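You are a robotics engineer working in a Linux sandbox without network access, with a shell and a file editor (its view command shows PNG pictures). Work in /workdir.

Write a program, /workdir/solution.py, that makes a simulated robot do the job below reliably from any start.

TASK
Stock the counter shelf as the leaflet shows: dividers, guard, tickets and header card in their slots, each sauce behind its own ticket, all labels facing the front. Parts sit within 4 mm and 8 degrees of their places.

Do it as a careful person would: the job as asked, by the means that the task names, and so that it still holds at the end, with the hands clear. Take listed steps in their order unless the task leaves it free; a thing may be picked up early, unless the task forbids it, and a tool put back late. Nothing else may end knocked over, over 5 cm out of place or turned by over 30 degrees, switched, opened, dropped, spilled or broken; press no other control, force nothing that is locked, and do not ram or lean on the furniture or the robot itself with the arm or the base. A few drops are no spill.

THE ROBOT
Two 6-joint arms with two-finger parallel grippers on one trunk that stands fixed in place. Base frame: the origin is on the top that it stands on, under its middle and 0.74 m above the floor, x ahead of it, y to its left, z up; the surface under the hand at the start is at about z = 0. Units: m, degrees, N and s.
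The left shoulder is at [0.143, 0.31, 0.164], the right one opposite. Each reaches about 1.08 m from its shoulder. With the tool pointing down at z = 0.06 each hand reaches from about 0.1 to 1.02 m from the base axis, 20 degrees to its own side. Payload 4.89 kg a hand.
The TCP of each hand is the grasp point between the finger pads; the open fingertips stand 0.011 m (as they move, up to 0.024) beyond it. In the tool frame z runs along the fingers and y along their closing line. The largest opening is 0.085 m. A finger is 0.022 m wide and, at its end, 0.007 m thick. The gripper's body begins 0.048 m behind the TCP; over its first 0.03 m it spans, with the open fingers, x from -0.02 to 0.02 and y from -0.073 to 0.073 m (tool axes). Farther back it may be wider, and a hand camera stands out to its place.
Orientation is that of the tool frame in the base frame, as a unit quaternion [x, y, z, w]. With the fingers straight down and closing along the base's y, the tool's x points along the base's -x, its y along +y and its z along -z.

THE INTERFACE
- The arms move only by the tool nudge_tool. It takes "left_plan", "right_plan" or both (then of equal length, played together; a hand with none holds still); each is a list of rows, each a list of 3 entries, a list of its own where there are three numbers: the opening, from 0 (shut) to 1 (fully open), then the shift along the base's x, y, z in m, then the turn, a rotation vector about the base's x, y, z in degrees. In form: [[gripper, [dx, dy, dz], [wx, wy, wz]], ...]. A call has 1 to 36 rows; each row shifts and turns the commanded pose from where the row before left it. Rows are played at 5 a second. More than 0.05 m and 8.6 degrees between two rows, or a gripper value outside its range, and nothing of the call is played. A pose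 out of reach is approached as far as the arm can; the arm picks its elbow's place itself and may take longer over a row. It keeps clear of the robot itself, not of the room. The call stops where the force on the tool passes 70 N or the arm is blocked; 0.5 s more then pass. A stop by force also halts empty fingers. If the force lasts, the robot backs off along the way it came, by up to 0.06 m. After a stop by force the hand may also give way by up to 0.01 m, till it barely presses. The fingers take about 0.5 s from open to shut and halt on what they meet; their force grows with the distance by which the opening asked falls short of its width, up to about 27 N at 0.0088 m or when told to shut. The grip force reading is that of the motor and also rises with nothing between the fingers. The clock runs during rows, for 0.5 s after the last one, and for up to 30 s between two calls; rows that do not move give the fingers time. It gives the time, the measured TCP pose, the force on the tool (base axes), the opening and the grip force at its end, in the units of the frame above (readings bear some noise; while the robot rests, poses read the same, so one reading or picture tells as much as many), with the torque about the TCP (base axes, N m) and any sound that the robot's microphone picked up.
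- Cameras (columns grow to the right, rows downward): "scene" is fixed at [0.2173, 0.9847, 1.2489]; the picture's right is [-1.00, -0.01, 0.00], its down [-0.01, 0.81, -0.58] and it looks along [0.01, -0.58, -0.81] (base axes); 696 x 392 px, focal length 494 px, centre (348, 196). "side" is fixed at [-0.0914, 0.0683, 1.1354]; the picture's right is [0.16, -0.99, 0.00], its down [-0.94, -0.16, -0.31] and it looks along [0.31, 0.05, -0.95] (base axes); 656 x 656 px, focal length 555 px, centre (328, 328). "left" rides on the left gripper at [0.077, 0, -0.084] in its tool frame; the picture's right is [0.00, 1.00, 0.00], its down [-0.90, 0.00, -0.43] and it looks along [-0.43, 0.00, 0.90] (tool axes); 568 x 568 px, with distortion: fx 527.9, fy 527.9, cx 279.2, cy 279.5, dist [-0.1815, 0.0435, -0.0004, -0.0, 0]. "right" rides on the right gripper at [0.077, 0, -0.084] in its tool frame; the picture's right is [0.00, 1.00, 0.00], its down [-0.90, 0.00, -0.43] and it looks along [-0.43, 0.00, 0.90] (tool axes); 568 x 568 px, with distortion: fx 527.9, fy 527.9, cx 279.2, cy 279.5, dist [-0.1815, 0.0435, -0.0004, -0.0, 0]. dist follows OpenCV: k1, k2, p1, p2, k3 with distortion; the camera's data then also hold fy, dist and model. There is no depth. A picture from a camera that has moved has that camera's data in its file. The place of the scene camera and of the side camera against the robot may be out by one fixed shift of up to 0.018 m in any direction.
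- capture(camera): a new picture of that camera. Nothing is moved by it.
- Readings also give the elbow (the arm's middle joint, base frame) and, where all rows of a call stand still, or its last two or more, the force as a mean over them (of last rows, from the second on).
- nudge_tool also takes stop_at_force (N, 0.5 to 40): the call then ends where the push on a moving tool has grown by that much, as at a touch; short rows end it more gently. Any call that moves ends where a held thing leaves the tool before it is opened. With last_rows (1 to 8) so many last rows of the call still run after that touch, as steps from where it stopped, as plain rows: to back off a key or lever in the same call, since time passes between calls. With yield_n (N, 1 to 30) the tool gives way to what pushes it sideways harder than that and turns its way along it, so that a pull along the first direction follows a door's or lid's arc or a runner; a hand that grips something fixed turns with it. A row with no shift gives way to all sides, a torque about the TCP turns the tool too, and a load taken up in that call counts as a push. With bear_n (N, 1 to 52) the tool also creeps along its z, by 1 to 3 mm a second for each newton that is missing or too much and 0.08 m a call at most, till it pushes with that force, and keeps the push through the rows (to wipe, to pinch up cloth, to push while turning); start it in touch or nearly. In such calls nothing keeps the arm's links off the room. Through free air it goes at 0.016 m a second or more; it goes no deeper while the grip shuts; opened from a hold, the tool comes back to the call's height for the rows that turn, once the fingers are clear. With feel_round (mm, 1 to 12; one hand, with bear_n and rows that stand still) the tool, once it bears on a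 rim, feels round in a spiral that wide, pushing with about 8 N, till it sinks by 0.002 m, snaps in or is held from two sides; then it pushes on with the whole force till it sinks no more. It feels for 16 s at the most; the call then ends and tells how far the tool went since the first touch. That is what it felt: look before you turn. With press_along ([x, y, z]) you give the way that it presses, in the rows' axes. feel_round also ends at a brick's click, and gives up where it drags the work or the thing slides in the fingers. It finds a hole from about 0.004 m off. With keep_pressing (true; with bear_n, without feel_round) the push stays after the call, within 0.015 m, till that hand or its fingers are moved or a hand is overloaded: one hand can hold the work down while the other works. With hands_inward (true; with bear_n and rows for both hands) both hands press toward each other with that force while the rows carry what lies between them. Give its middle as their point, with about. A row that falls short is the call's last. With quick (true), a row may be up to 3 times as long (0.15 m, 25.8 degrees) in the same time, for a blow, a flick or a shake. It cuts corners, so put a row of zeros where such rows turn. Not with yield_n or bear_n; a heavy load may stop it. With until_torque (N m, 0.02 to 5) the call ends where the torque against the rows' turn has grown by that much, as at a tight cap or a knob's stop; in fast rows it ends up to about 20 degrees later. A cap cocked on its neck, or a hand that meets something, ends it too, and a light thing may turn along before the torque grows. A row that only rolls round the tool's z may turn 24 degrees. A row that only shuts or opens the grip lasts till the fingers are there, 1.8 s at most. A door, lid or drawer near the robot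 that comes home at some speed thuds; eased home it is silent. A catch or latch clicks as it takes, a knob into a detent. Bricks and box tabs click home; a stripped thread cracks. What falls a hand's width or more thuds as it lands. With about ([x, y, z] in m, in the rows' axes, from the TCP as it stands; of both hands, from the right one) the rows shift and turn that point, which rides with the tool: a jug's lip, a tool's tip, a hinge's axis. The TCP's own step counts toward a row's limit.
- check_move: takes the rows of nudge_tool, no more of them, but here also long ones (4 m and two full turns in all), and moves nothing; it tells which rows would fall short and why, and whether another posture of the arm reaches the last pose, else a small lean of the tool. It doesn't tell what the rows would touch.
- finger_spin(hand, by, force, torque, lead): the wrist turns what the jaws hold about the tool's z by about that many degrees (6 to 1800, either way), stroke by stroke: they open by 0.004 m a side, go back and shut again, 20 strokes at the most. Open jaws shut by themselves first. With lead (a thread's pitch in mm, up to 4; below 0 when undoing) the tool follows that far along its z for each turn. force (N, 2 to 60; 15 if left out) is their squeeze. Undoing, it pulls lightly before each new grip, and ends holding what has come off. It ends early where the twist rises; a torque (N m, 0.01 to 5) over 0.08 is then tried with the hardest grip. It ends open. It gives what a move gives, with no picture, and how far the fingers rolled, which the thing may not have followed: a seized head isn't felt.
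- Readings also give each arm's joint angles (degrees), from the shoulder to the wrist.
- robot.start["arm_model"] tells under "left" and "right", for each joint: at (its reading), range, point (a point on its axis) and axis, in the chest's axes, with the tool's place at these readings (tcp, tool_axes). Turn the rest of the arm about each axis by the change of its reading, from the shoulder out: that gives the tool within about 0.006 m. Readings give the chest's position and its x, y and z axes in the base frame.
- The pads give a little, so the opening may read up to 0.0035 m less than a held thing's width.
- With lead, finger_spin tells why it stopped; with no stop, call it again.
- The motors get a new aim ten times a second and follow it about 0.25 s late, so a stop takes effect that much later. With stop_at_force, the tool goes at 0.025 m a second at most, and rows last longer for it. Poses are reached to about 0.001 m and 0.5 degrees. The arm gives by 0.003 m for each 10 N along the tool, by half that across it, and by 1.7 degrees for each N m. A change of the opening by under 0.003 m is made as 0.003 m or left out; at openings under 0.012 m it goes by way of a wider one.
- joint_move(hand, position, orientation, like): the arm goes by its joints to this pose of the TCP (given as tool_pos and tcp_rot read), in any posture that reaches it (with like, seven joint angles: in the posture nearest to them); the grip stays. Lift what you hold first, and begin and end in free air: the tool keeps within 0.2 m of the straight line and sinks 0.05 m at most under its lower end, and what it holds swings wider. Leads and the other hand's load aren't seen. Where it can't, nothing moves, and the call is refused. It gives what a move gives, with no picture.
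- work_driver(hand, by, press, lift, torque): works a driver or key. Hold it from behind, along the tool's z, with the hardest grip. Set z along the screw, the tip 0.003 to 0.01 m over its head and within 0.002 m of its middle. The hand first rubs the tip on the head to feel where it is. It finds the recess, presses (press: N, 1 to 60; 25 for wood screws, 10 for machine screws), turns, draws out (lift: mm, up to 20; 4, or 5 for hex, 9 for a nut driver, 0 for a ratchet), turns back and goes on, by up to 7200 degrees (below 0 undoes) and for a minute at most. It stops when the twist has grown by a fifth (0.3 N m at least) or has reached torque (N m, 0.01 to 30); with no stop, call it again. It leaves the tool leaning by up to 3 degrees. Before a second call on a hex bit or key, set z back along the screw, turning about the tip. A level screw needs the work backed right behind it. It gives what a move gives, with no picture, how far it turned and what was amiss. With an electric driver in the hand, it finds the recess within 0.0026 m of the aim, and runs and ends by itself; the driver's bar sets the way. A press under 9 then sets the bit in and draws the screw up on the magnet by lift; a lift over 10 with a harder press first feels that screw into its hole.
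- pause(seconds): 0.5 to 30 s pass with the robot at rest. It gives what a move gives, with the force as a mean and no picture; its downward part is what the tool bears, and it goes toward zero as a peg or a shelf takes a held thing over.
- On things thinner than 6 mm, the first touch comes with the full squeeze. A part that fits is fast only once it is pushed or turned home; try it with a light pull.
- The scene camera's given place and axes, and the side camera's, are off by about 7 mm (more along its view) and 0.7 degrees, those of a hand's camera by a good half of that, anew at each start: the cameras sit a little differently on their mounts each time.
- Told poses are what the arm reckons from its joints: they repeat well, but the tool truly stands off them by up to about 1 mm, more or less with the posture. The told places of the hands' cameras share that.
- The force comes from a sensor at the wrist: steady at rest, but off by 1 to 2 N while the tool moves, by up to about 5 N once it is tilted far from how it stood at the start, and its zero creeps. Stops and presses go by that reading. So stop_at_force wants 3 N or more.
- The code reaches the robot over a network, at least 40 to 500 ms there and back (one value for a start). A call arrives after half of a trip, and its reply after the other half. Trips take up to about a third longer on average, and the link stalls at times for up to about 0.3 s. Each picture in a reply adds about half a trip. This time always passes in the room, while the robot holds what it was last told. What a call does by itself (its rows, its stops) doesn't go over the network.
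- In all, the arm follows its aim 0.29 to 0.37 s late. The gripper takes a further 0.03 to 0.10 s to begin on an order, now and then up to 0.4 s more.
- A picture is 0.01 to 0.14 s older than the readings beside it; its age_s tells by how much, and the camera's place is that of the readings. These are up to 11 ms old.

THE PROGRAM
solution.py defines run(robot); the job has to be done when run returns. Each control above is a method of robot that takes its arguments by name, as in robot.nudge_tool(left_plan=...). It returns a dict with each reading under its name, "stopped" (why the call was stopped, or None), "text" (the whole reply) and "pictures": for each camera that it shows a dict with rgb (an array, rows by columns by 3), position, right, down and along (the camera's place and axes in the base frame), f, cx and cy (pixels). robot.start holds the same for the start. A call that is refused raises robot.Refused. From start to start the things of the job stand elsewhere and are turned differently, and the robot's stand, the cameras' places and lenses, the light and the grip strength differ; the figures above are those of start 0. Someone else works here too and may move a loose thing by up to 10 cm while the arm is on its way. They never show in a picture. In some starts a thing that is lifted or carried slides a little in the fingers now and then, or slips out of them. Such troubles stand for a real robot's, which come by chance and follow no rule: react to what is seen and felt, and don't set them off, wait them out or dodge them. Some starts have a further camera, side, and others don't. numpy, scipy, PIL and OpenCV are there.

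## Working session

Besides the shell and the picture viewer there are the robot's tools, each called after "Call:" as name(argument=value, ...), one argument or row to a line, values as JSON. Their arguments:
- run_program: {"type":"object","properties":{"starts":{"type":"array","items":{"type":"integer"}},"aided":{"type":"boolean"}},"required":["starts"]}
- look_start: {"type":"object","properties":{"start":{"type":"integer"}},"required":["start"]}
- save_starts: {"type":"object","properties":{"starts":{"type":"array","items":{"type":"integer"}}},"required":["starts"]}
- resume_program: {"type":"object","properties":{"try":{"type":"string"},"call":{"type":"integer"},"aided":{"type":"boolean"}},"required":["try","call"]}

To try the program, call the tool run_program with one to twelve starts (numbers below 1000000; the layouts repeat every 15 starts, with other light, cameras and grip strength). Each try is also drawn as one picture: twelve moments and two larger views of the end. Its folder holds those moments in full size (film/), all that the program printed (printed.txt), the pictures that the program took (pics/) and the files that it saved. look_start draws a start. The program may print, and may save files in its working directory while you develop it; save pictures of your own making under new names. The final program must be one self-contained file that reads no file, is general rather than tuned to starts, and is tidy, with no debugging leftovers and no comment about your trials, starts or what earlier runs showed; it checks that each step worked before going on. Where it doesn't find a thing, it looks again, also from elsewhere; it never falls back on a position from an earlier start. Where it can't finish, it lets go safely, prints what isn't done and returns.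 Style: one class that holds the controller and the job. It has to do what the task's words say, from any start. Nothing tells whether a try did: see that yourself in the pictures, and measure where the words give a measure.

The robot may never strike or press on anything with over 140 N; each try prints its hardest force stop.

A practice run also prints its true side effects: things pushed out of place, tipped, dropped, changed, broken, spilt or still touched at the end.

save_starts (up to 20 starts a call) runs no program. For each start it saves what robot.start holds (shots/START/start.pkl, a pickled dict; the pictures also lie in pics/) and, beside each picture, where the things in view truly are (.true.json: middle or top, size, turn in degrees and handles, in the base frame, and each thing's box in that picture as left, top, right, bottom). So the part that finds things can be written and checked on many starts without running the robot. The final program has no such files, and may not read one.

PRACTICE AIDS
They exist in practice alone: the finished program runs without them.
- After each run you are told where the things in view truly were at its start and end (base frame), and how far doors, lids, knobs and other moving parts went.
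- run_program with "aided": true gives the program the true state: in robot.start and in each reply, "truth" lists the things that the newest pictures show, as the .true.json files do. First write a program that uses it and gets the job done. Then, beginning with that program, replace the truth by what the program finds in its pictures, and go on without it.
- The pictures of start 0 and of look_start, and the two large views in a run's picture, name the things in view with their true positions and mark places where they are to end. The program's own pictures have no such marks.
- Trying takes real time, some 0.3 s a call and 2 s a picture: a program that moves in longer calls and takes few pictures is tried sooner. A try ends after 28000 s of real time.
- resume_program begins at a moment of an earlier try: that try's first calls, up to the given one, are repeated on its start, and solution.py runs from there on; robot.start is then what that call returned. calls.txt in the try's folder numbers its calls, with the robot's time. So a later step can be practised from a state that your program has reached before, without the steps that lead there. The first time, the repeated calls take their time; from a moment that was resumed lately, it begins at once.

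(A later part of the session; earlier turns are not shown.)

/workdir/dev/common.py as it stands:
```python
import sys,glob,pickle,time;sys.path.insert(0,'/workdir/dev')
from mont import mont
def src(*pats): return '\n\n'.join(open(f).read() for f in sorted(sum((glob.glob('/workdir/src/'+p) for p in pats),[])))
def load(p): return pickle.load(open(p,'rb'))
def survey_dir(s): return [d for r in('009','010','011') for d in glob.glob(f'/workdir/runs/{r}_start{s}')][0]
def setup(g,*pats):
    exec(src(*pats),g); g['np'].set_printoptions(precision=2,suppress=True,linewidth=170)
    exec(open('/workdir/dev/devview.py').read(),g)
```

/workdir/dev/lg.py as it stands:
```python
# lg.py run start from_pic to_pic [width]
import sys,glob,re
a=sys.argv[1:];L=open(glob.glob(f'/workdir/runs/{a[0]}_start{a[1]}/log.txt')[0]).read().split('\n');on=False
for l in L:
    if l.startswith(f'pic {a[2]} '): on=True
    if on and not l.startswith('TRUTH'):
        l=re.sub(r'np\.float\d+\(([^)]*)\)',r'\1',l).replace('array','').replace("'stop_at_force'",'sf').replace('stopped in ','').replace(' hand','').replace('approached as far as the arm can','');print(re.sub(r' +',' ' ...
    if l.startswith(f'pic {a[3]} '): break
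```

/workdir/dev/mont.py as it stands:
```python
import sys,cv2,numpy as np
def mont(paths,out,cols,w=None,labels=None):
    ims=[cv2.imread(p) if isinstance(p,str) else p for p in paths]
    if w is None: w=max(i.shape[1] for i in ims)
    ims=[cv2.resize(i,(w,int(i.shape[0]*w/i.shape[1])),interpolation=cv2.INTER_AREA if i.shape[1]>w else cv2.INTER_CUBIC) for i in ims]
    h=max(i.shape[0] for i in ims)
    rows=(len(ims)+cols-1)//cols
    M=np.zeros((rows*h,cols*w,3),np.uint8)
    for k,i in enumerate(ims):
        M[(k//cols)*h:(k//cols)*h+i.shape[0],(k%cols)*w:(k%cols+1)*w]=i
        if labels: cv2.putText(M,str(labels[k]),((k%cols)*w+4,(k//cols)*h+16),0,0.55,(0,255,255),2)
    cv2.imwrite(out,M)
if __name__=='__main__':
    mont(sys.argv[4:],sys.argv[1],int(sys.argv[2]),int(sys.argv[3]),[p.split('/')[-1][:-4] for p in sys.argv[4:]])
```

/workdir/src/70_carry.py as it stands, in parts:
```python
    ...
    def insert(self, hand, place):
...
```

```bash
cd /workdir; python3 dev/lg.py 018 11 51 54 170 | tail -14; echo; python3 dev/lg.py 018 12 49 52 190; python3 - <<'E'
import sys;sys.path.insert(0,'dev')
from common import *
for n in range(50,68):
    d=load(f'/workdir/runs/018_start8/v{n}.pkl');print(n,[(x['centre'],x['tilt']) for x in d['reply']['truth'] if 'guard' in x['name']],end=' ') if n in(50,53,54,57,58,59,60,61,62,63,64,65) else 0
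E
```

```text
 play l n2 t571 [233.8 134.3 87.1] err [1. -0.1 0.2] [-0.36 -0.18 -0.13] F [0 0.5 0 ] T [-0.04, 0.01, 0.0] op 1.7 {sf: 5} 
 play l n8 t574 [233.8 134.3 79.1] err [0.9 0.2 0.3] [-0.36 -0.18 -0.13] F [0.5 0.1 -0.2] T [0.02, 0.08, 0.02] op 1.7 {sf: 3} 
 play l n10 t577 [238.8 134.4 79.1] err [-1. 0 0.4] [-0.28 0.22 0.03] F [-1.3 0.3 0.3] T [0.03, 0.1, -0.02] op 1.7 {sf: 3} row 10 (left): touch 
 play l n15 t580 [237.8 134.4 57.1] err [-0.8 -0.3 5.3] [0 -0.16 0 ] F [-2.1 -0.1 -0.2] T [0.04, -0.07, -0.04] op 1.7 {sf: 3} row 14 (left): touch 
 play l n1 t582 [237. 134.1 62.4] err [1.1 0.2 0.2] [0.49 -0.16 0 ] F [-0.1 -0.1 0.2] T [0.02, -0.03, 0.01] op 14.1 
 play l n1 t584 [237. 134.1 62.4] err [1.1 0.2 0.2] [0.49 -0.16 0 ] F [0 -0.2 0 ] T [0.05, -0.01, 0.0] op 14.1 {sf: 10} 
pic 53 right t 584.0
 refit [53] shelf 0.83 [0.21 2.41 0.33 0.02 -0.06 -0.27]
 refit [53] ticket 0.91 [1.22 0.04 -0.13 -0.18 0.01 -0.01]
< insert ticket (([-0.5, -1.5, -0.1]), 0.3, 0)
> take ticket
 play l n40 t587 [-99. 290 687.8] err [366.8 -176.7 -591. ] [-2.91 4.19 22.5 ] F [7.6 -3.8 18.4] T [0.15, -0.08, -0.08] op 21.2 row 6 (left): the force on the tool passed
!! an arm cannot get out of the way
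pic 54 right t 586.8

pic 49 left t 543.9
 refit [49] shelf 0.81 [2.44 0.43 -0.28 -0.03 0.05 0.07]
 refit [49] guard 0.83 [1.91 0 -4.37 0 -1.71 0 ]
 grasp change [1.81 0 -4.37 0 -1.71 0 ]
< sight_plate guard (([0.6, -0.2, 0.1]), 0.0, 2)
 play r n1 t546 [270.1 -50.6 147.6] err [0.6 -0.1 0.5] [0.14 0.19 0.11] F [-0.3 0.6 -0.3] T [-0.07, -0.04, -0.01] op 2.8 {sf: 5} 
 play r n41 t549 [270.1 -50.6 87.1] err [0.8 -0.1 52.6] [-0.02 0.19 0.11] F [0.3 0.2 0.4] T [-0.06, 0.04, 0.01] op 2.8 {sf: 3} row 9 (right): touch 
 play r n1 t560 [270.9 -50.7 139.7] err [-3.7 1.6 -0.2] [0.24 0.71 1.14] F [0.4 -0.5 -0.2] T [-0.14, 0.02, 0.0] op 2.8 {'bear_n': 6, 'feel_round': 3, 'press_along': [0, 0, -1]} row 2 (right)
 play r n35 t562 [267.2 -49.1 87.5] err [0 -0.2 51.9] [0.24 -0.08 0 ] F [0.2 0.3 0.3] T [-0.05, 0.04, -0.01] op 2.8 {sf: 3} row 3 (right): touch 
 play r n1 t568 [267.2 -49.3 139.4] err [1.5 -1.3 -7.1] [-2.6 -0.33 -0.96] F [0.3 0.4 0.3] T [-0.1, 0.01, 0.01] op 2.8 {'bear_n': 6, 'feel_round': 3, 'press_along': [0, 0, -1]} row 2 (right)
 play r n30 t570 [268.7 -50.6 88.3] err [0 -0.1 43.6] [0 0 0.] F [0.1 0.4 -0.4] T [-0.04, 0.05, 0.0] op 2.8 {sf: 3} row 3 (right): touch 
 play r n5 t572 [268.7 -50.7 154.3] err [0.3 0 0.2] [0 0 0.] F [0.1 0.1 -0.9] T [0.01, 0.04, -0.01] op 2.8 {sf: 15} 
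> sight_plate guard
pic 50 right t 572.1
 refit [50] shelf 0.75 [-0.02 -0.1 0 0 0 -0.02]
 play l n4 t575 [78.5 -33.2 349.7] err [-0.6 -0.3 0.9] [-0.07 0.02 -0.41] F [0.7 0.8 -0.9] T [-0.14, 0.05, -0.02] op 85.3 
pic 51 left t 574.9
 refit [51] shelf 0.81 [2.18 0.77 -0.41 -0.04 0.04 0.11]
 refit [51] guard 0.78 [1.78 0 -1.03 0 -4.71 0 ]
 grasp change [1.78 0 -1.03 0 -4.71 0 ]
< sight_plate guard (([0.7, 0.1, -0.3]), 0.2, 7)
 play r n4 t578 [270.1 -52.3 147. ] err [-0.7 0.6 0.2] [0.13 0.03 -0.03] F [0.1 0.8 -1.3] T [-0.09, 0.03, 0.0] op 2.8 {sf: 5} 
 play r n41 t580 [270.1 -52.3 86.8] err [-0.3 0.8 51.9] [0.05 -0.05 -0.03] F [0.3 0.2 0.3] T [0.01, 0.01, -0.02] op 2.8 {sf: 3} row 8 (right): touch 
 play r n1 t588 [269.8 -51.5 138.7] err [-1.3 0 -9.9] [-6.97 0.21 2.28] F [-0.4 0.8 0.5] T [-0.04, -0.03, 0.0] op 2.8 {'bear_n': 6, 'feel_round': 3, 'press_along': [0, 0, -1]} row 2 (right):
 play r n27 t590 [268.5 -51.5 89.3] err [0 0.1 39.5] [0 0 0.] F [0 0.5 0 ] T [-0.04, -0.02, 0.01] op 2.8 {sf: 3} row 3 (right): touch 
 play r n1 t598 [268.5 -51.4 128.8] err [-3. 1.3 -9.2] [-6.25 0.47 2.61] F [0.8 0.8 1. ] T [-0.06, 0.15, 0.0] op 2.8 {'bear_n': 6, 'feel_round': 3, 'press_along': [0, 0, -1]} row 2 (right): 
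 play r n20 t600 [265.5 -50.1 90.8] err [0.1 0.1 28.7] [0 0 0.] F [0.6 0.5 0.1] T [-0.03, 0.08, -0.01] op 2.8 {sf: 3} row 3 (right): touch 
 play r n8 t603 [265.6 -50 156.8] err [-0.1 0.2 0.2] [0.26 -0.24 -0.07] F [-0.1 0 -0.9] T [0.01, 0.01, -0.01] op 2.8 {sf: 15} 
> sight_plate guard
pic 52 right t 602.8
50 [([0.27, -0.029, 0.064], 0)] 53 [([0.27, -0.029, 0.064], 0)] 54 [([0.27, -0.029, 0.064], 0)] 57 [([0.27, -0.029, 0.064], 0)] 58 [([0.27, -0.029, 0.064], 0)] 59 [([0.27, -0.029, 0.064], 0)] 60 [([0.27, -0.029, 0.064], 0)] 61 [([0.27, -0.029, 0.064], 0)] 62 [([0.27, -0.029, 0.064], 0)] 63 [([0.27, -0.029, 0.064], 0)] 64 [([0.27, -0.029, 0.064], 0)] 65 [([0.156, -0.046, 0.002], 90)] 
```

```bash
cd /workdir; python3 dev/lg.py 018 14 57 60 175; python3 dev/lg.py 018 2 54 57 175 | tail -22
```

```text
pic 57 right t 658.7
 refit [57] shelf 0.81 [-3.27 1.6 -0.06 0.05 -0.08 -0.09]
 refit [57] ticket 0.9 [-2.01 0 1.82 0 -0.04 0 ]
 grasp change [-2.01 0 1.82 0 -0.04 0 ]
< sight_plate ticket (([-0.3, -1.3, 2.2]), 0.3, 0)
 play l n3 t661 [235.8 182.7 84.5] err [0.1 1. 0.3] [0.05 -0.17 0.21] F [0.4 -0.3 -0.5] T [0.03, 0.07, 0.0] op 1.7 {sf: 5} 
 play l n8 t663 [235.8 182.7 76.5] err [0.2 0.4 2.8] [0.05 -0.17 0.21] F [0.2 -0.9 0.3] T [-0.03, 0.04, 0.01] op 1.7 {sf: 3} row 8 (left): touch 
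 play l n2 t665 [236. 183.1 84.5] err [0 0 0.5] [0 0 0.] F [0.1 -0.2 -0.4] T [0.01, 0.03, 0.0] op 1.7 {sf: 15} 
 play l n1 t666 [235.8 181.5 84.5] err [-0.1 -0.1 0.6] [-0.2 -0.09 -0.12] F [-0.1 -0.1 0 ] T [0.01, 0.01, -0.01] op 1.7 {sf: 5} 
 play l n8 t669 [235.8 181.5 76.5] err [0 -0.3 0.3] [-0.2 -0.09 -0.12] F [0.2 0.3 0 ] T [-0.07, 0.03, 0.02] op 1.7 {sf: 3} 
 play l n10 t671 [240.8 181.6 76.5] err [-3.2 -0.3 0.1] [-0.28 0.31 -0.12] F [-1.1 -0.3 0.2] T [0.04, 0.1, 0.02] op 1.7 {sf: 3} row 9 (left): touch 
 play l n15 t673 [237.6 181.3 54.5] err [0.1 -0.1 15.3] [0 0 -0.16] F [-1.9 0 -0.9] T [-0.01, -0.03, 0.01] op 1.7 {sf: 3} row 7 (left): touch 
 play l n3 t675 [237.7 181.2 84.5] err [-0.1 0.3 0.3] [0 -0.16 0 ] F [0.6 -0.3 -0.4] T [0.03, 0.1, 0.0] op 1.7 {sf: 15} 
 play l n1 t676 [235.8 183.9 84.5] err [0.4 0.3 0.3] [0.13 -0.09 -0.28] F [-0.1 -0.5 -0.3] T [0.07, -0.02, 0.01] op 1.7 {sf: 5} 
 play l n8 t678 [235.8 183.9 76.5] err [0.6 0.5 3.6] [0.21 -0.01 -0.12] F [-0.3 -0.6 0 ] T [0.08, -0.02, 0.03] op 1.7 {sf: 3} row 7 (left): touch 
 play l n1 t680 [236.4 184.4 84.5] err [0 -0.1 -0.3] [-0.08 -0.08 0 ] F [0.3 -0.1 -0.3] T [0.01, 0.05, 0.0] op 1.7 {sf: 15} 
 play l n2 t681 [236.4 184.4 92.8] err [-0.2 -0.1 -0.3] [-0.08 -0.08 -0.16] F [0 -0.3 -1.2] T [0.03, 0.01, 0.01] op 1.7 {sf: 15} 
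> sight_plate ticket
pic 58 left t 681.4
 refit [58] shelf 0.67 [0.09 0.38 0.02 0 0 -0.04]
 play r n4 t684 [160.1 109.9 158.3] err [0.4 -0.5 -0.3] [-0.41 0.49 0.1 ] F [-1.8 -0.2 0 ] T [0.0, -0.26, -0.05] op 85.3 
pic 59 right t 683.8
 refit [59] shelf 0.85 [-3.33 0.95 0.1 0.06 -0.07 -0.06]
 refit [59] ticket 0.89 [-0.44 0 -0.06 0 0.04 0 ]
 grasp change [-0.34 0 -0.06 0 0.04 0 ]
< sight_plate ticket (([0.2, -0.9, 2. ]), -0.2, 0)
 play l n2 t686 [236. 182.9 84.6] err [-0.9 -0.5 0.1] [0 -0.42 0.25] F [0.2 -0.2 0 ] T [0.02, 0.05, 0.02] op 1.7 {sf: 5} 
 play l n8 t688 [236. 182.9 76.6] err [-0.7 -0.4 0.2] [0 -0.42 0.25] F [0.1 -0.7 -0.5] T [0.08, 0.03, 0.02] op 1.7 {sf: 3} 
 play l n10 t691 [241. 182.9 76.6] err [-3.4 -0.5 -0.1] [-0.08 -0.17 0.09] F [-1.9 0 0.3] T [-0.02, 0.14, -0.04] op 1.7 {sf: 3} row 9 (left): touch 
 play l n15 t694 [237.6 182.4 54.6] err [-0.4 0.1 10.1] [0.08 0.08 0 ] F [-1.1 -0.4 -0.9] T [0.04, 0.11, -0.04] op 1.7 {sf: 3} row 10 (left): touch 
 play l n4 t696 [237.2 182.5 84.6] err [0.2 0.5 0.2] [0 0 0.] F [-0.4 -0.1 -0.8] T [0.01, -0.04, 0.01] op 1.7 {sf: 15} 
 play l n1 t697 [236. 181.7 84.6] err [1.1 0.3 0 ] [0 -0.09 0.09] F [-0.4 -0.1 -1. ] T [0.01, -0.04, 0.0] op 1.7 {sf: 5} 
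 play l n8 t700 [236. 181.7 76.6] err [0.7 0.3 0.5] [0 -0.09 0.09] F [-0.4 0.3 -0.1] T [-0.07, 0.01, 0.01] op 1.7 {sf: 3} 
 play l n10 t702 [241. 181.7 76.6] err [-3.1 0 0.2] [0 0.07 0.01] F [-2. 0 -0.5] T [0.01, 0.15, -0.02] op 1.7 {sf: 3} row 8 (left): touch 
 play l n15 t705 [237.9 181.7 54.6] err [-1. 0.1 8.6] [0.08 -0.08 0 ] F [-2. 0.3 -0.9] T [-0.01, 0.06, -0.01] op 1.7 {sf: 3} row 11 (left): touch 
 play l n5 t707 [236.9 181.8 84.6] err [1.1 0.1 0.5] [-0.08 -0.08 0.08] F [0.2 -0.4 -0.6] T [0.04, 0.04, -0.01] op 1.7 {sf: 15} 
 play l n1 t708 [236. 184.1 84.6] err [1.3 0.3 0.4] [0 -0.09 0.09] F [-0.2 -0.2 -0.2] T [0.02, -0.04, -0.01] op 1.7 {sf: 5} 
 play l n8 t711 [236. 184.1 76.6] err [1.5 0.1 3.4] [0 -0.09 0.09] F [-0.2 -0.7 0.2] T [0.09, -0.01, -0.04] op 1.7 {sf: 3} row 9 (left): touch 
 play l n1 t712 [237.5 184.2 84.6] err [-0.1 -0.1 0.2] [0 0 0.] F [-0.2 -0.3 -0.4] T [0.04, -0.02, 0.01] op 1.7 {sf: 15} 
 play l n2 t714 [237.5 184.2 92.3] err [-0.1 0.2 0.3] [0 0 0.] F [0.1 0.3 -0.4] T [-0.07, 0.03, -0.01] op 1.7 {sf: 15} 
> sight_plate ticket
pic 60 left t 713.9
 refit [55] ticket 0.95 [-0.31 0 1.41 0 -0.08 0 ]
 grasp change [-0.31 0 1.41 0 -0.08 0 ]
< sight_plate ticket (([-0.5, 1.6, 1.7]), -0.2, 0)
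 play r n2 t591 [186.7 162. 86.5] err [0 -0.5 0.6] [0.09 0.36 -0.12] F [0.2 -0.3 -0.6] T [0.01, 0.03, 0.02] op 1.5 {sf: 5} 
 play r n8 t594 [186.7 162. 78.5] err [0.1 -0.4 0.1] [0.09 0.36 -0.12] F [0.8 -1.3 -0.1] T [0.17, 0.12, 0.0] op 1.5 {sf: 3} 
 play r n10 t596 [191.7 162. 78.5] err [-3.3 -0.6 0.2] [0.01 0.78 0.01] F [-1.2 -0.8 -0.3] T [0.11, 0.11, 0.04] op 1.5 {sf: 3} row 7 (right): touch 
 play r n15 t598 [188.4 161.4 56.5] err [-0.7 -0.1 13.2] [0 -0.19 -0.31] F [-1.6 -0.6 -0.9] T [0.04, 0.04, 0.05] op 1.5 {sf: 3} row 9 (right): touch 
 play r n4 t600 [187.7 161.3 86.5] err [0.1 0.2 0.1] [-0.16 -0.48 0.04] F [0.3 -0.6 -0.7] T [0.05, 0.05, -0.01] op 1.5 {sf: 15} 
 play r n1 t602 [186.7 160.8 86.5] err [0.9 0.7 0 ] [-0.08 -0.46 -0.22] F [0.1 -0.8 -0.7] T [0.08, 0.02, -0.01] op 1.5 {sf: 5} 
 play r n8 t604 [186.7 160.8 78.5] err [1. 0.2 3.6] [-0.08 -0.46 -0.22] F [0.4 -0.6 -0.6] T [0.08, 0.06, -0.01] op 1.5 {sf: 3} row 7 (right): touch 
 play r n1 t605 [187.7 161. 86.5] err [-0.2 -0.1 0 ] [0 0 0.] F [0 -0.4 -0.8] T [0.03, 0.01, 0.0] op 1.5 {sf: 15} 
 play r n1 t606 [186.7 163.2 86.5] err [-0.5 -0.4 0.2] [-0.16 0.15 0.38] F [0.2 -0.9 -0.4] T [0.12, 0.02, 0.0] op 1.5 {sf: 5} 
 play r n8 t609 [186.7 163.2 78.5] err [-0.4 -0.5 -0.4] [-0.16 0.15 0.38] F [0.2 -0.9 -0.1] T [0.12, 0.02, 0.01] op 1.5 {sf: 3} 
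 play r n10 t612 [191.7 163.2 78.5] err [-3.4 0.2 -0.3] [-0.16 0.32 0.37] F [-2.1 -0.8 0.1] T [0.04, 0.06, -0.01] op 1.5 {sf: 3} row 8 (right): touch 
 play r n15 t614 [188.3 163.4 56.5] err [-1. -0.4 9.3] [0.08 -0.25 -0.14] F [-2.1 -0.8 -1.4] T [0.07, 0.12, -0.03] op 1.5 {sf: 3} row 12 (right): touch 
 play r n5 t617 [187.3 163. 86.5] err [0.8 0.1 -0.2] [0 -0.15 0.17] F [0.5 -0.4 -0.4] T [0.05, 0.08, -0.02] op 1.5 {sf: 15} 
 play r n2 t618 [187.3 163. 94.7] err [1.1 0.3 0 ] [0 -0.15 0.17] F [0.8 -0.8 -0.8] T [0.09, 0.1, -0.03] op 1.5 {sf: 15} 
> sight_plate ticket
pic 56 right t 618.3
 refit [56] shelf 0.86 [-0.11 0.17 -0.02 0 0 0.05]
 play l n12 t622 [84.5 187.4 158.4] err [-0.1 0.1 -0.3] [0.63 -0.18 -0.85] F [0.3 2.2 0.3] T [-0.3, 0.1, -0.18] op 85.2 
pic 57 left t 622.4
```

```bash
cd /workdir; wc -l src/* dev/*.py; cat src/00_head* src/10_geometry* src/20_robot*
```

```text
     9 src/00_head.py
    93 src/10_geometry.py
   141 src/20_robot.py
   275 src/30_things.py
   255 src/40_vision.py
    45 src/45_labels.py
    40 src/60_class.py
   132 src/62_plan.py
    54 src/63_move.py
   105 src/64_look.py
    54 src/65_survey.py
   122 src/70_carry.py
    34 dev/base.py
     7 dev/build.py
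     8 dev/common.py
    26 dev/devview.py
    32 dev/fitcol.py
    53 dev/fitcol2.py
   109 dev/fitmodel.py
    14 dev/geo.py
    22 dev/hooks.py
    29 dev/kin.py
     8 dev/lg.py
    14 dev/mont.py
    38 dev/offline.py
    19 dev/ortho.py
    26 dev/plane.py
     6 dev/show.py
    23 dev/x1.py
    44 dev/x2.py
    48 dev/x3.py
  1885 total
"""Stock the counter shelf: dividers, guard, header card, price tickets and eight sauces."""
import base64
from functools import lru_cache
from itertools import product
from types import SimpleNamespace

import cv2
import numpy as np
from scipy.spatial.transform import Rotation
# ---------------------------------------------------------------- geometry (mm, degrees)

UP = np.array([0.0, 0.0, 1.0])


def unit(v):
    return v / np.maximum(np.sqrt(dot(v, v)), 1e-9)[..., None]


def dot(a, b):
    return np.einsum('...i,...i->...', a, b)


def wrap(angle):
    return (angle + 180.0) % 360.0 - 180.0


def shift(x=0.0, y=0.0, z=0.0):
    pose = np.eye(4)
    pose[:3, 3] = x, y, z
    return pose


def turn(x=0.0, y=0.0, z=0.0):
    pose = np.eye(4)
    pose[:3, :3] = Rotation.from_rotvec([x, y, z], degrees=True).as_matrix()
    return pose


def stand(x, y, yaw, z=0.0):
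    return shift(x, y, z) @ turn(z=yaw)


def twist(v):
    return shift(*v[:3]) @ turn(*v[3:])


def untwist(pose):
    return np.r_[pose[:3, 3], Rotation.from_matrix(pose[:3, :3]).as_rotvec(degrees=True)]


def invert(pose):
    return np.linalg.inv(pose)


def apply(pose, points):
    return np.asarray(points, float) @ pose[:3, :3].T + pose[:3, 3]


def yaw_of(pose):
    return np.degrees(np.arctan2(pose[1, 0] - pose[0, 1], pose[0, 0] + pose[1, 1]))


def tilt_of(pose):
    return np.degrees(np.arccos(np.clip(pose[2, 2], -1, 1)))


def step_between(a, b):
    """Shift and rotation vector, both in base axes, that lead from pose a to pose b."""
    return b[:3, 3] - a[:3, 3], Rotation.from_matrix(b[:3, :3] @ a[:3, :3].T).as_rotvec(degrees=True)


def line(a, b, step=5.0, angle=3.0):
    """Poses along the straight way from a (left out) to b."""
    move, spin = step_between(a, b)
    count = int(max(np.linalg.norm(move) / step, np.linalg.norm(spin) / angle)) + 1
    share = np.arange(1, count + 1)[:, None] / count
    poses = np.tile(np.eye(4), (count, 1, 1))
    poses[:, :3, :3] = Rotation.from_rotvec(share * spin, degrees=True).as_matrix() @ a[:3, :3]
    poses[:, :3, 3] = a[:3, 3] + share * move
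    return poses


def box(x0, x1, y0, y1, z0, z1):
    return np.sort(np.array([[x0, y0, z0], [x1, y1, z1]], float), axis=0)


def box_distance(points, boxes):
    """Signed distance of points (..., 3) from the nearest of some boxes (n, 2, 3)."""
    flat = np.ascontiguousarray(np.reshape(points, (-1, 3)).T)[:, None]
    low, high = np.ascontiguousarray(boxes.transpose(1, 2, 0))[..., None]
    over = np.maximum(low - flat, flat - high)
    return (np.sqrt((np.maximum(over, 0) ** 2).sum(0)) + np.minimum(over.max(0), 0)).min(0).reshape(points.shape[:-1])


def segment_distance(points, a, b):
    way = b - a
    off = points - a
    off = off - np.clip(dot(off, way) / np.maximum(dot(way, way), 1e-9), 0, 1)[..., None] * way
    return np.sqrt(dot(off, off))


DOWN = turn(y=180)
# ---------------------------------------------------------------- the robot's build

HANDS = ('left', 'right')
OTHER = {'left': 'right', 'right': 'left'}
SIDE = {'left': -1.0, 'right': 1.0}
SHOULDER = {'left': np.array([60.0, 420.0, 164.0]), 'right': np.array([60.0, -420.0, 164.0])}
FOOT, UPPER_ARM, FOREARM, OFFSET, WRIST, TOOL = 101.0, 425.0, 392.0, 134.0, 100.0, 242.0
JOINT_LOW = np.array([-166.0, -90.0, 14.0, -55.0, 20.0, -171.0])
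JOINT_HIGH = np.array([166.0, 105.0, 157.5, 250.0, 160.0, 171.0])
HIGH = np.array([-12.0, 72.0])
PARKED = np.array([100.0, -15.0, 40.0, 25.0, 90.0, 0.0])
FULL_OPENING = 85.2
CAMERA_SLANT = 25.4
CAMERA = shift(77, 0, -84) @ turn(y=-CAMERA_SLANT)
MAST = [((0, 0, 40), (0, 0, 41), 52), ((-13, 0, 102), (-250, 0, 1020), 32), ((-112, -10, 850), (-100, 20, 1140), 38)]


def joints_for(hand, poses):
    """Joint angles (..., 6) for tool poses; not a number where the arm does not reach."""
    side, along = SIDE[hand], poses[..., :3, 2]
    wrist = poses[..., :3, 3] - TOOL * along - SHOULDER[hand]
    with np.errstate(invalid='ignore', divide='ignore'):
        skew = np.arcsin(OFFSET / np.hypot(wrist[..., 0], wrist[..., 1]))
        heading = np.arctan2(wrist[..., 1], wrist[..., 0]) - side * skew
        out = np.stack([np.cos(heading), np.sin(heading), 0 * heading], -1)
        across = side * np.cross(UP, out)
        link = unit(side * np.cross(along, across))
        end = wrist - WRIST * link
        reach, rise = dot(end, out), end[..., 2]
        elbow = np.arccos((reach ** 2 + rise ** 2 - UPPER_ARM ** 2 - FOREARM ** 2) / (2 * UPPER_ARM * FOREARM))
        lean = np.arctan2(reach, rise) - np.arctan2(FOREARM * np.sin(elbow), UPPER_ARM + FOREARM * np.cos(elbow))
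        pitch = lean + elbow + np.arctan2(link[..., 2], dot(link, out))
        sway = np.arccos(np.clip(dot(along, across), -1, 1))
        roll = side * np.arctan2(dot(poses[..., :3, 1], link), -dot(poses[..., :3, 0], link))
    angles = np.degrees(np.stack([side * heading, lean, elbow, pitch, sway, roll], -1))
    angles[..., 0] = wrap(angles[..., 0])
    return angles


def skeleton(hand, joints):
    """Elbow, wrist, the arm's sideways direction and the tool pose for joint angles (..., 6)."""
    side = SIDE[hand]
    heading, lean, elbow, pitch, sway, roll = np.moveaxis(np.radians(joints), -1, 0)[..., None]
    out = np.concatenate([np.cos(heading), side * np.sin(heading), 0 * heading], -1)
    across = side * np.cross(UP, out)
    upper, fore, link = (np.sin(a) * out + np.cos(a) * UP
                         for a in (lean, lean + elbow, lean + elbow - pitch + np.pi / 2))
    along = np.cos(sway) * across + np.sin(sway) * side * np.cross(across, link)
    ahead = -np.cos(roll) * link - side * np.sin(roll) * np.cross(along, link)
    middle = SHOULDER[hand] + UPPER_ARM * upper
    wrist = middle + FOREARM * fore
    poses = np.zeros(out.shape[:-1] + (4, 4))
    poses[..., :3, :] = np.stack([ahead, np.cross(along, ahead), along,
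                                  wrist + OFFSET * across + WRIST * link + TOOL * along], -1)
    poses[..., 3, 3] = 1
    return middle, wrist, across, poses


def arm_capsules(hand, joints):
    """Ends and radius of foot, shoulder, upper arm, forearm, wrist links and gripper body."""
    middle, wrist, across, poses = skeleton(hand, joints)
    shoulder = SHOULDER[hand] + 0 * middle
    tip, along = poses[..., :3, 3], poses[..., :3, 2]
    return [(shoulder - 130 * UP, shoulder - 129 * UP, FOOT),
            (shoulder, shoulder + 31 * across, 81),
            (shoulder + 136 * across, shoulder + 137 * across, 87),
            (shoulder + 138 * across, middle + 130 * across, 62),
            (middle, wrist, 68),
            (wrist, wrist + OFFSET * across, 56),
            (wrist + OFFSET * across, tip - TOOL * along, 49),
            (tip - TOOL * along, tip - 136 * along, 39)]


def tip_depth(opening):
    """How far the fingertips stand beyond the tool's point."""
    return np.sqrt(57.5 ** 2 - (opening / 2 - 5.7) ** 2) - 33.0


@lru_cache(maxsize=None)
def hand_spheres(opening):
    """Spheres (x, y, z, radius) in the tool frame that stand for fingers, palm and camera."""
    half, tip, share = opening / 2, tip_depth(opening), opening / FULL_OPENING
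    knuckle = np.array([half + 25, tip - 51])
    crank = np.array([57 + 5 * share, -65 - 23 * share])
    finger = [(half + 3.5, tip - 3.5, 3.5, 8)] + [(half + 6.5, tip - back, 6.5, 5.5) for back in (12, 22, 33)]
    finger += [(half + 8, tip - 45, 7, 12), (half + 17, tip - 47, 6, 7)]
    finger += [(*(knuckle + t * (crank - knuckle)), 6.5, 8) for t in (0, 0.33, 0.67, 1)]
    spheres = [(sx * x, sy * y, z, r) for y, z, r, x in finger for sx in (-1, 1) for sy in (-1, 1)]
    spheres += [(0, y, -72, 22) for y in (-12, 12)] + [(0, y, -88, 22) for y in (-24, 24)]
    spheres += [(x, y, -112, 14) for x, y in ((24, 0), (17, 19), (17, -19), (-17, 19), (-17, -19))]
    spheres += [(-44, y, z, 13) for y in (-7, 7) for z in (-94, -113)]
    spheres += [(80, 0, -100, 19), (54, 0, -114, 9)]
    return np.array(spheres, float)


def arm_spheres(hand, joints):
    """Spheres (..., 33, 4) along an arm: 4 for its base, 17 for the long links, then the wrist."""
    spheres = [np.concatenate([a + share * (b - a), np.full(a.shape[:-1] + (1,), radius)], -1)
               for (a, b, radius), count in zip(arm_capsules(hand, joints), (1, 2, 1, 9, 8, 4, 3, 5))
               for share in np.linspace(0, 1, count)]
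    return np.stack(spheres, -2)


def carry(poses, spheres):
    """Spheres of the tool frame, for each of some tool poses, in the base frame."""
    centres = spheres[:, :3] @ np.swapaxes(poses[..., :3, :3], -1, -2) + poses[..., None, :3, 3]
    return np.concatenate([centres, np.broadcast_to(spheres[:, 3:], centres.shape[:-1] + (1,))], -1)


def raised(joints, share):
    """The posture that lies this share of the way up to the high one, with the tool turned the same."""
    lean, elbow = share * (HIGH - joints[1:3])
    return joints + [0, lean, elbow, lean + elbow, 0, 0]


def joint_line(a, b, step=2.5):
    return np.linspace(a, b, int(np.abs(b - a).max() / step) + 2)[1:]


def gaze(target, yaw, slant, distance):
    """The tool pose whose camera looks at a point along a yaw, so far off the vertical."""
    eye = shift(*target) @ turn(z=yaw) @ turn(y=-slant) @ DOWN @ shift(z=-distance)
    return eye @ invert(CAMERA)


def paced(hand, joints):
    """Tool poses, one a row, along a way of postures; the pace eases at each of its bends."""
    joints = joints[np.r_[True, np.abs(np.diff(joints, axis=0)).max(1) > 1e-6]]
    steps, poses = np.diff(joints, axis=0), skeleton(hand, joints)[3]
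    spins = np.einsum('nij,nij->n', poses[1:, :3, :3], poses[:-1, :3, :3])
    effort = np.max([np.linalg.norm(np.diff(poses[:, :3, 3], axis=0), axis=1) / 38, np.abs(steps).max(1, initial=0) / 6,
                     np.degrees(np.arccos(np.clip((spins - 1) / 2, -1, 1))) / 7], 0)
    spent = np.r_[0, np.cumsum(effort)]
    bends = np.flatnonzero(dot(unit(steps[1:]), unit(steps[:-1])) < 0.9) + 1
    marks = spent[np.r_[0, bends, -1]]
    times = []
    for begin, end in zip(marks, marks[1:]):
        count = int(end - begin) + 4
        pace = np.minimum(np.minimum(np.arange(count), np.arange(count)[::-1]) * 0.4 + 0.2, 1)
        times.extend(begin + (end - begin) * np.cumsum(pace) / pace.sum())
    return skeleton(hand, np.transpose([np.interp(times, spent, column) for column in joints.T]))[3]
```

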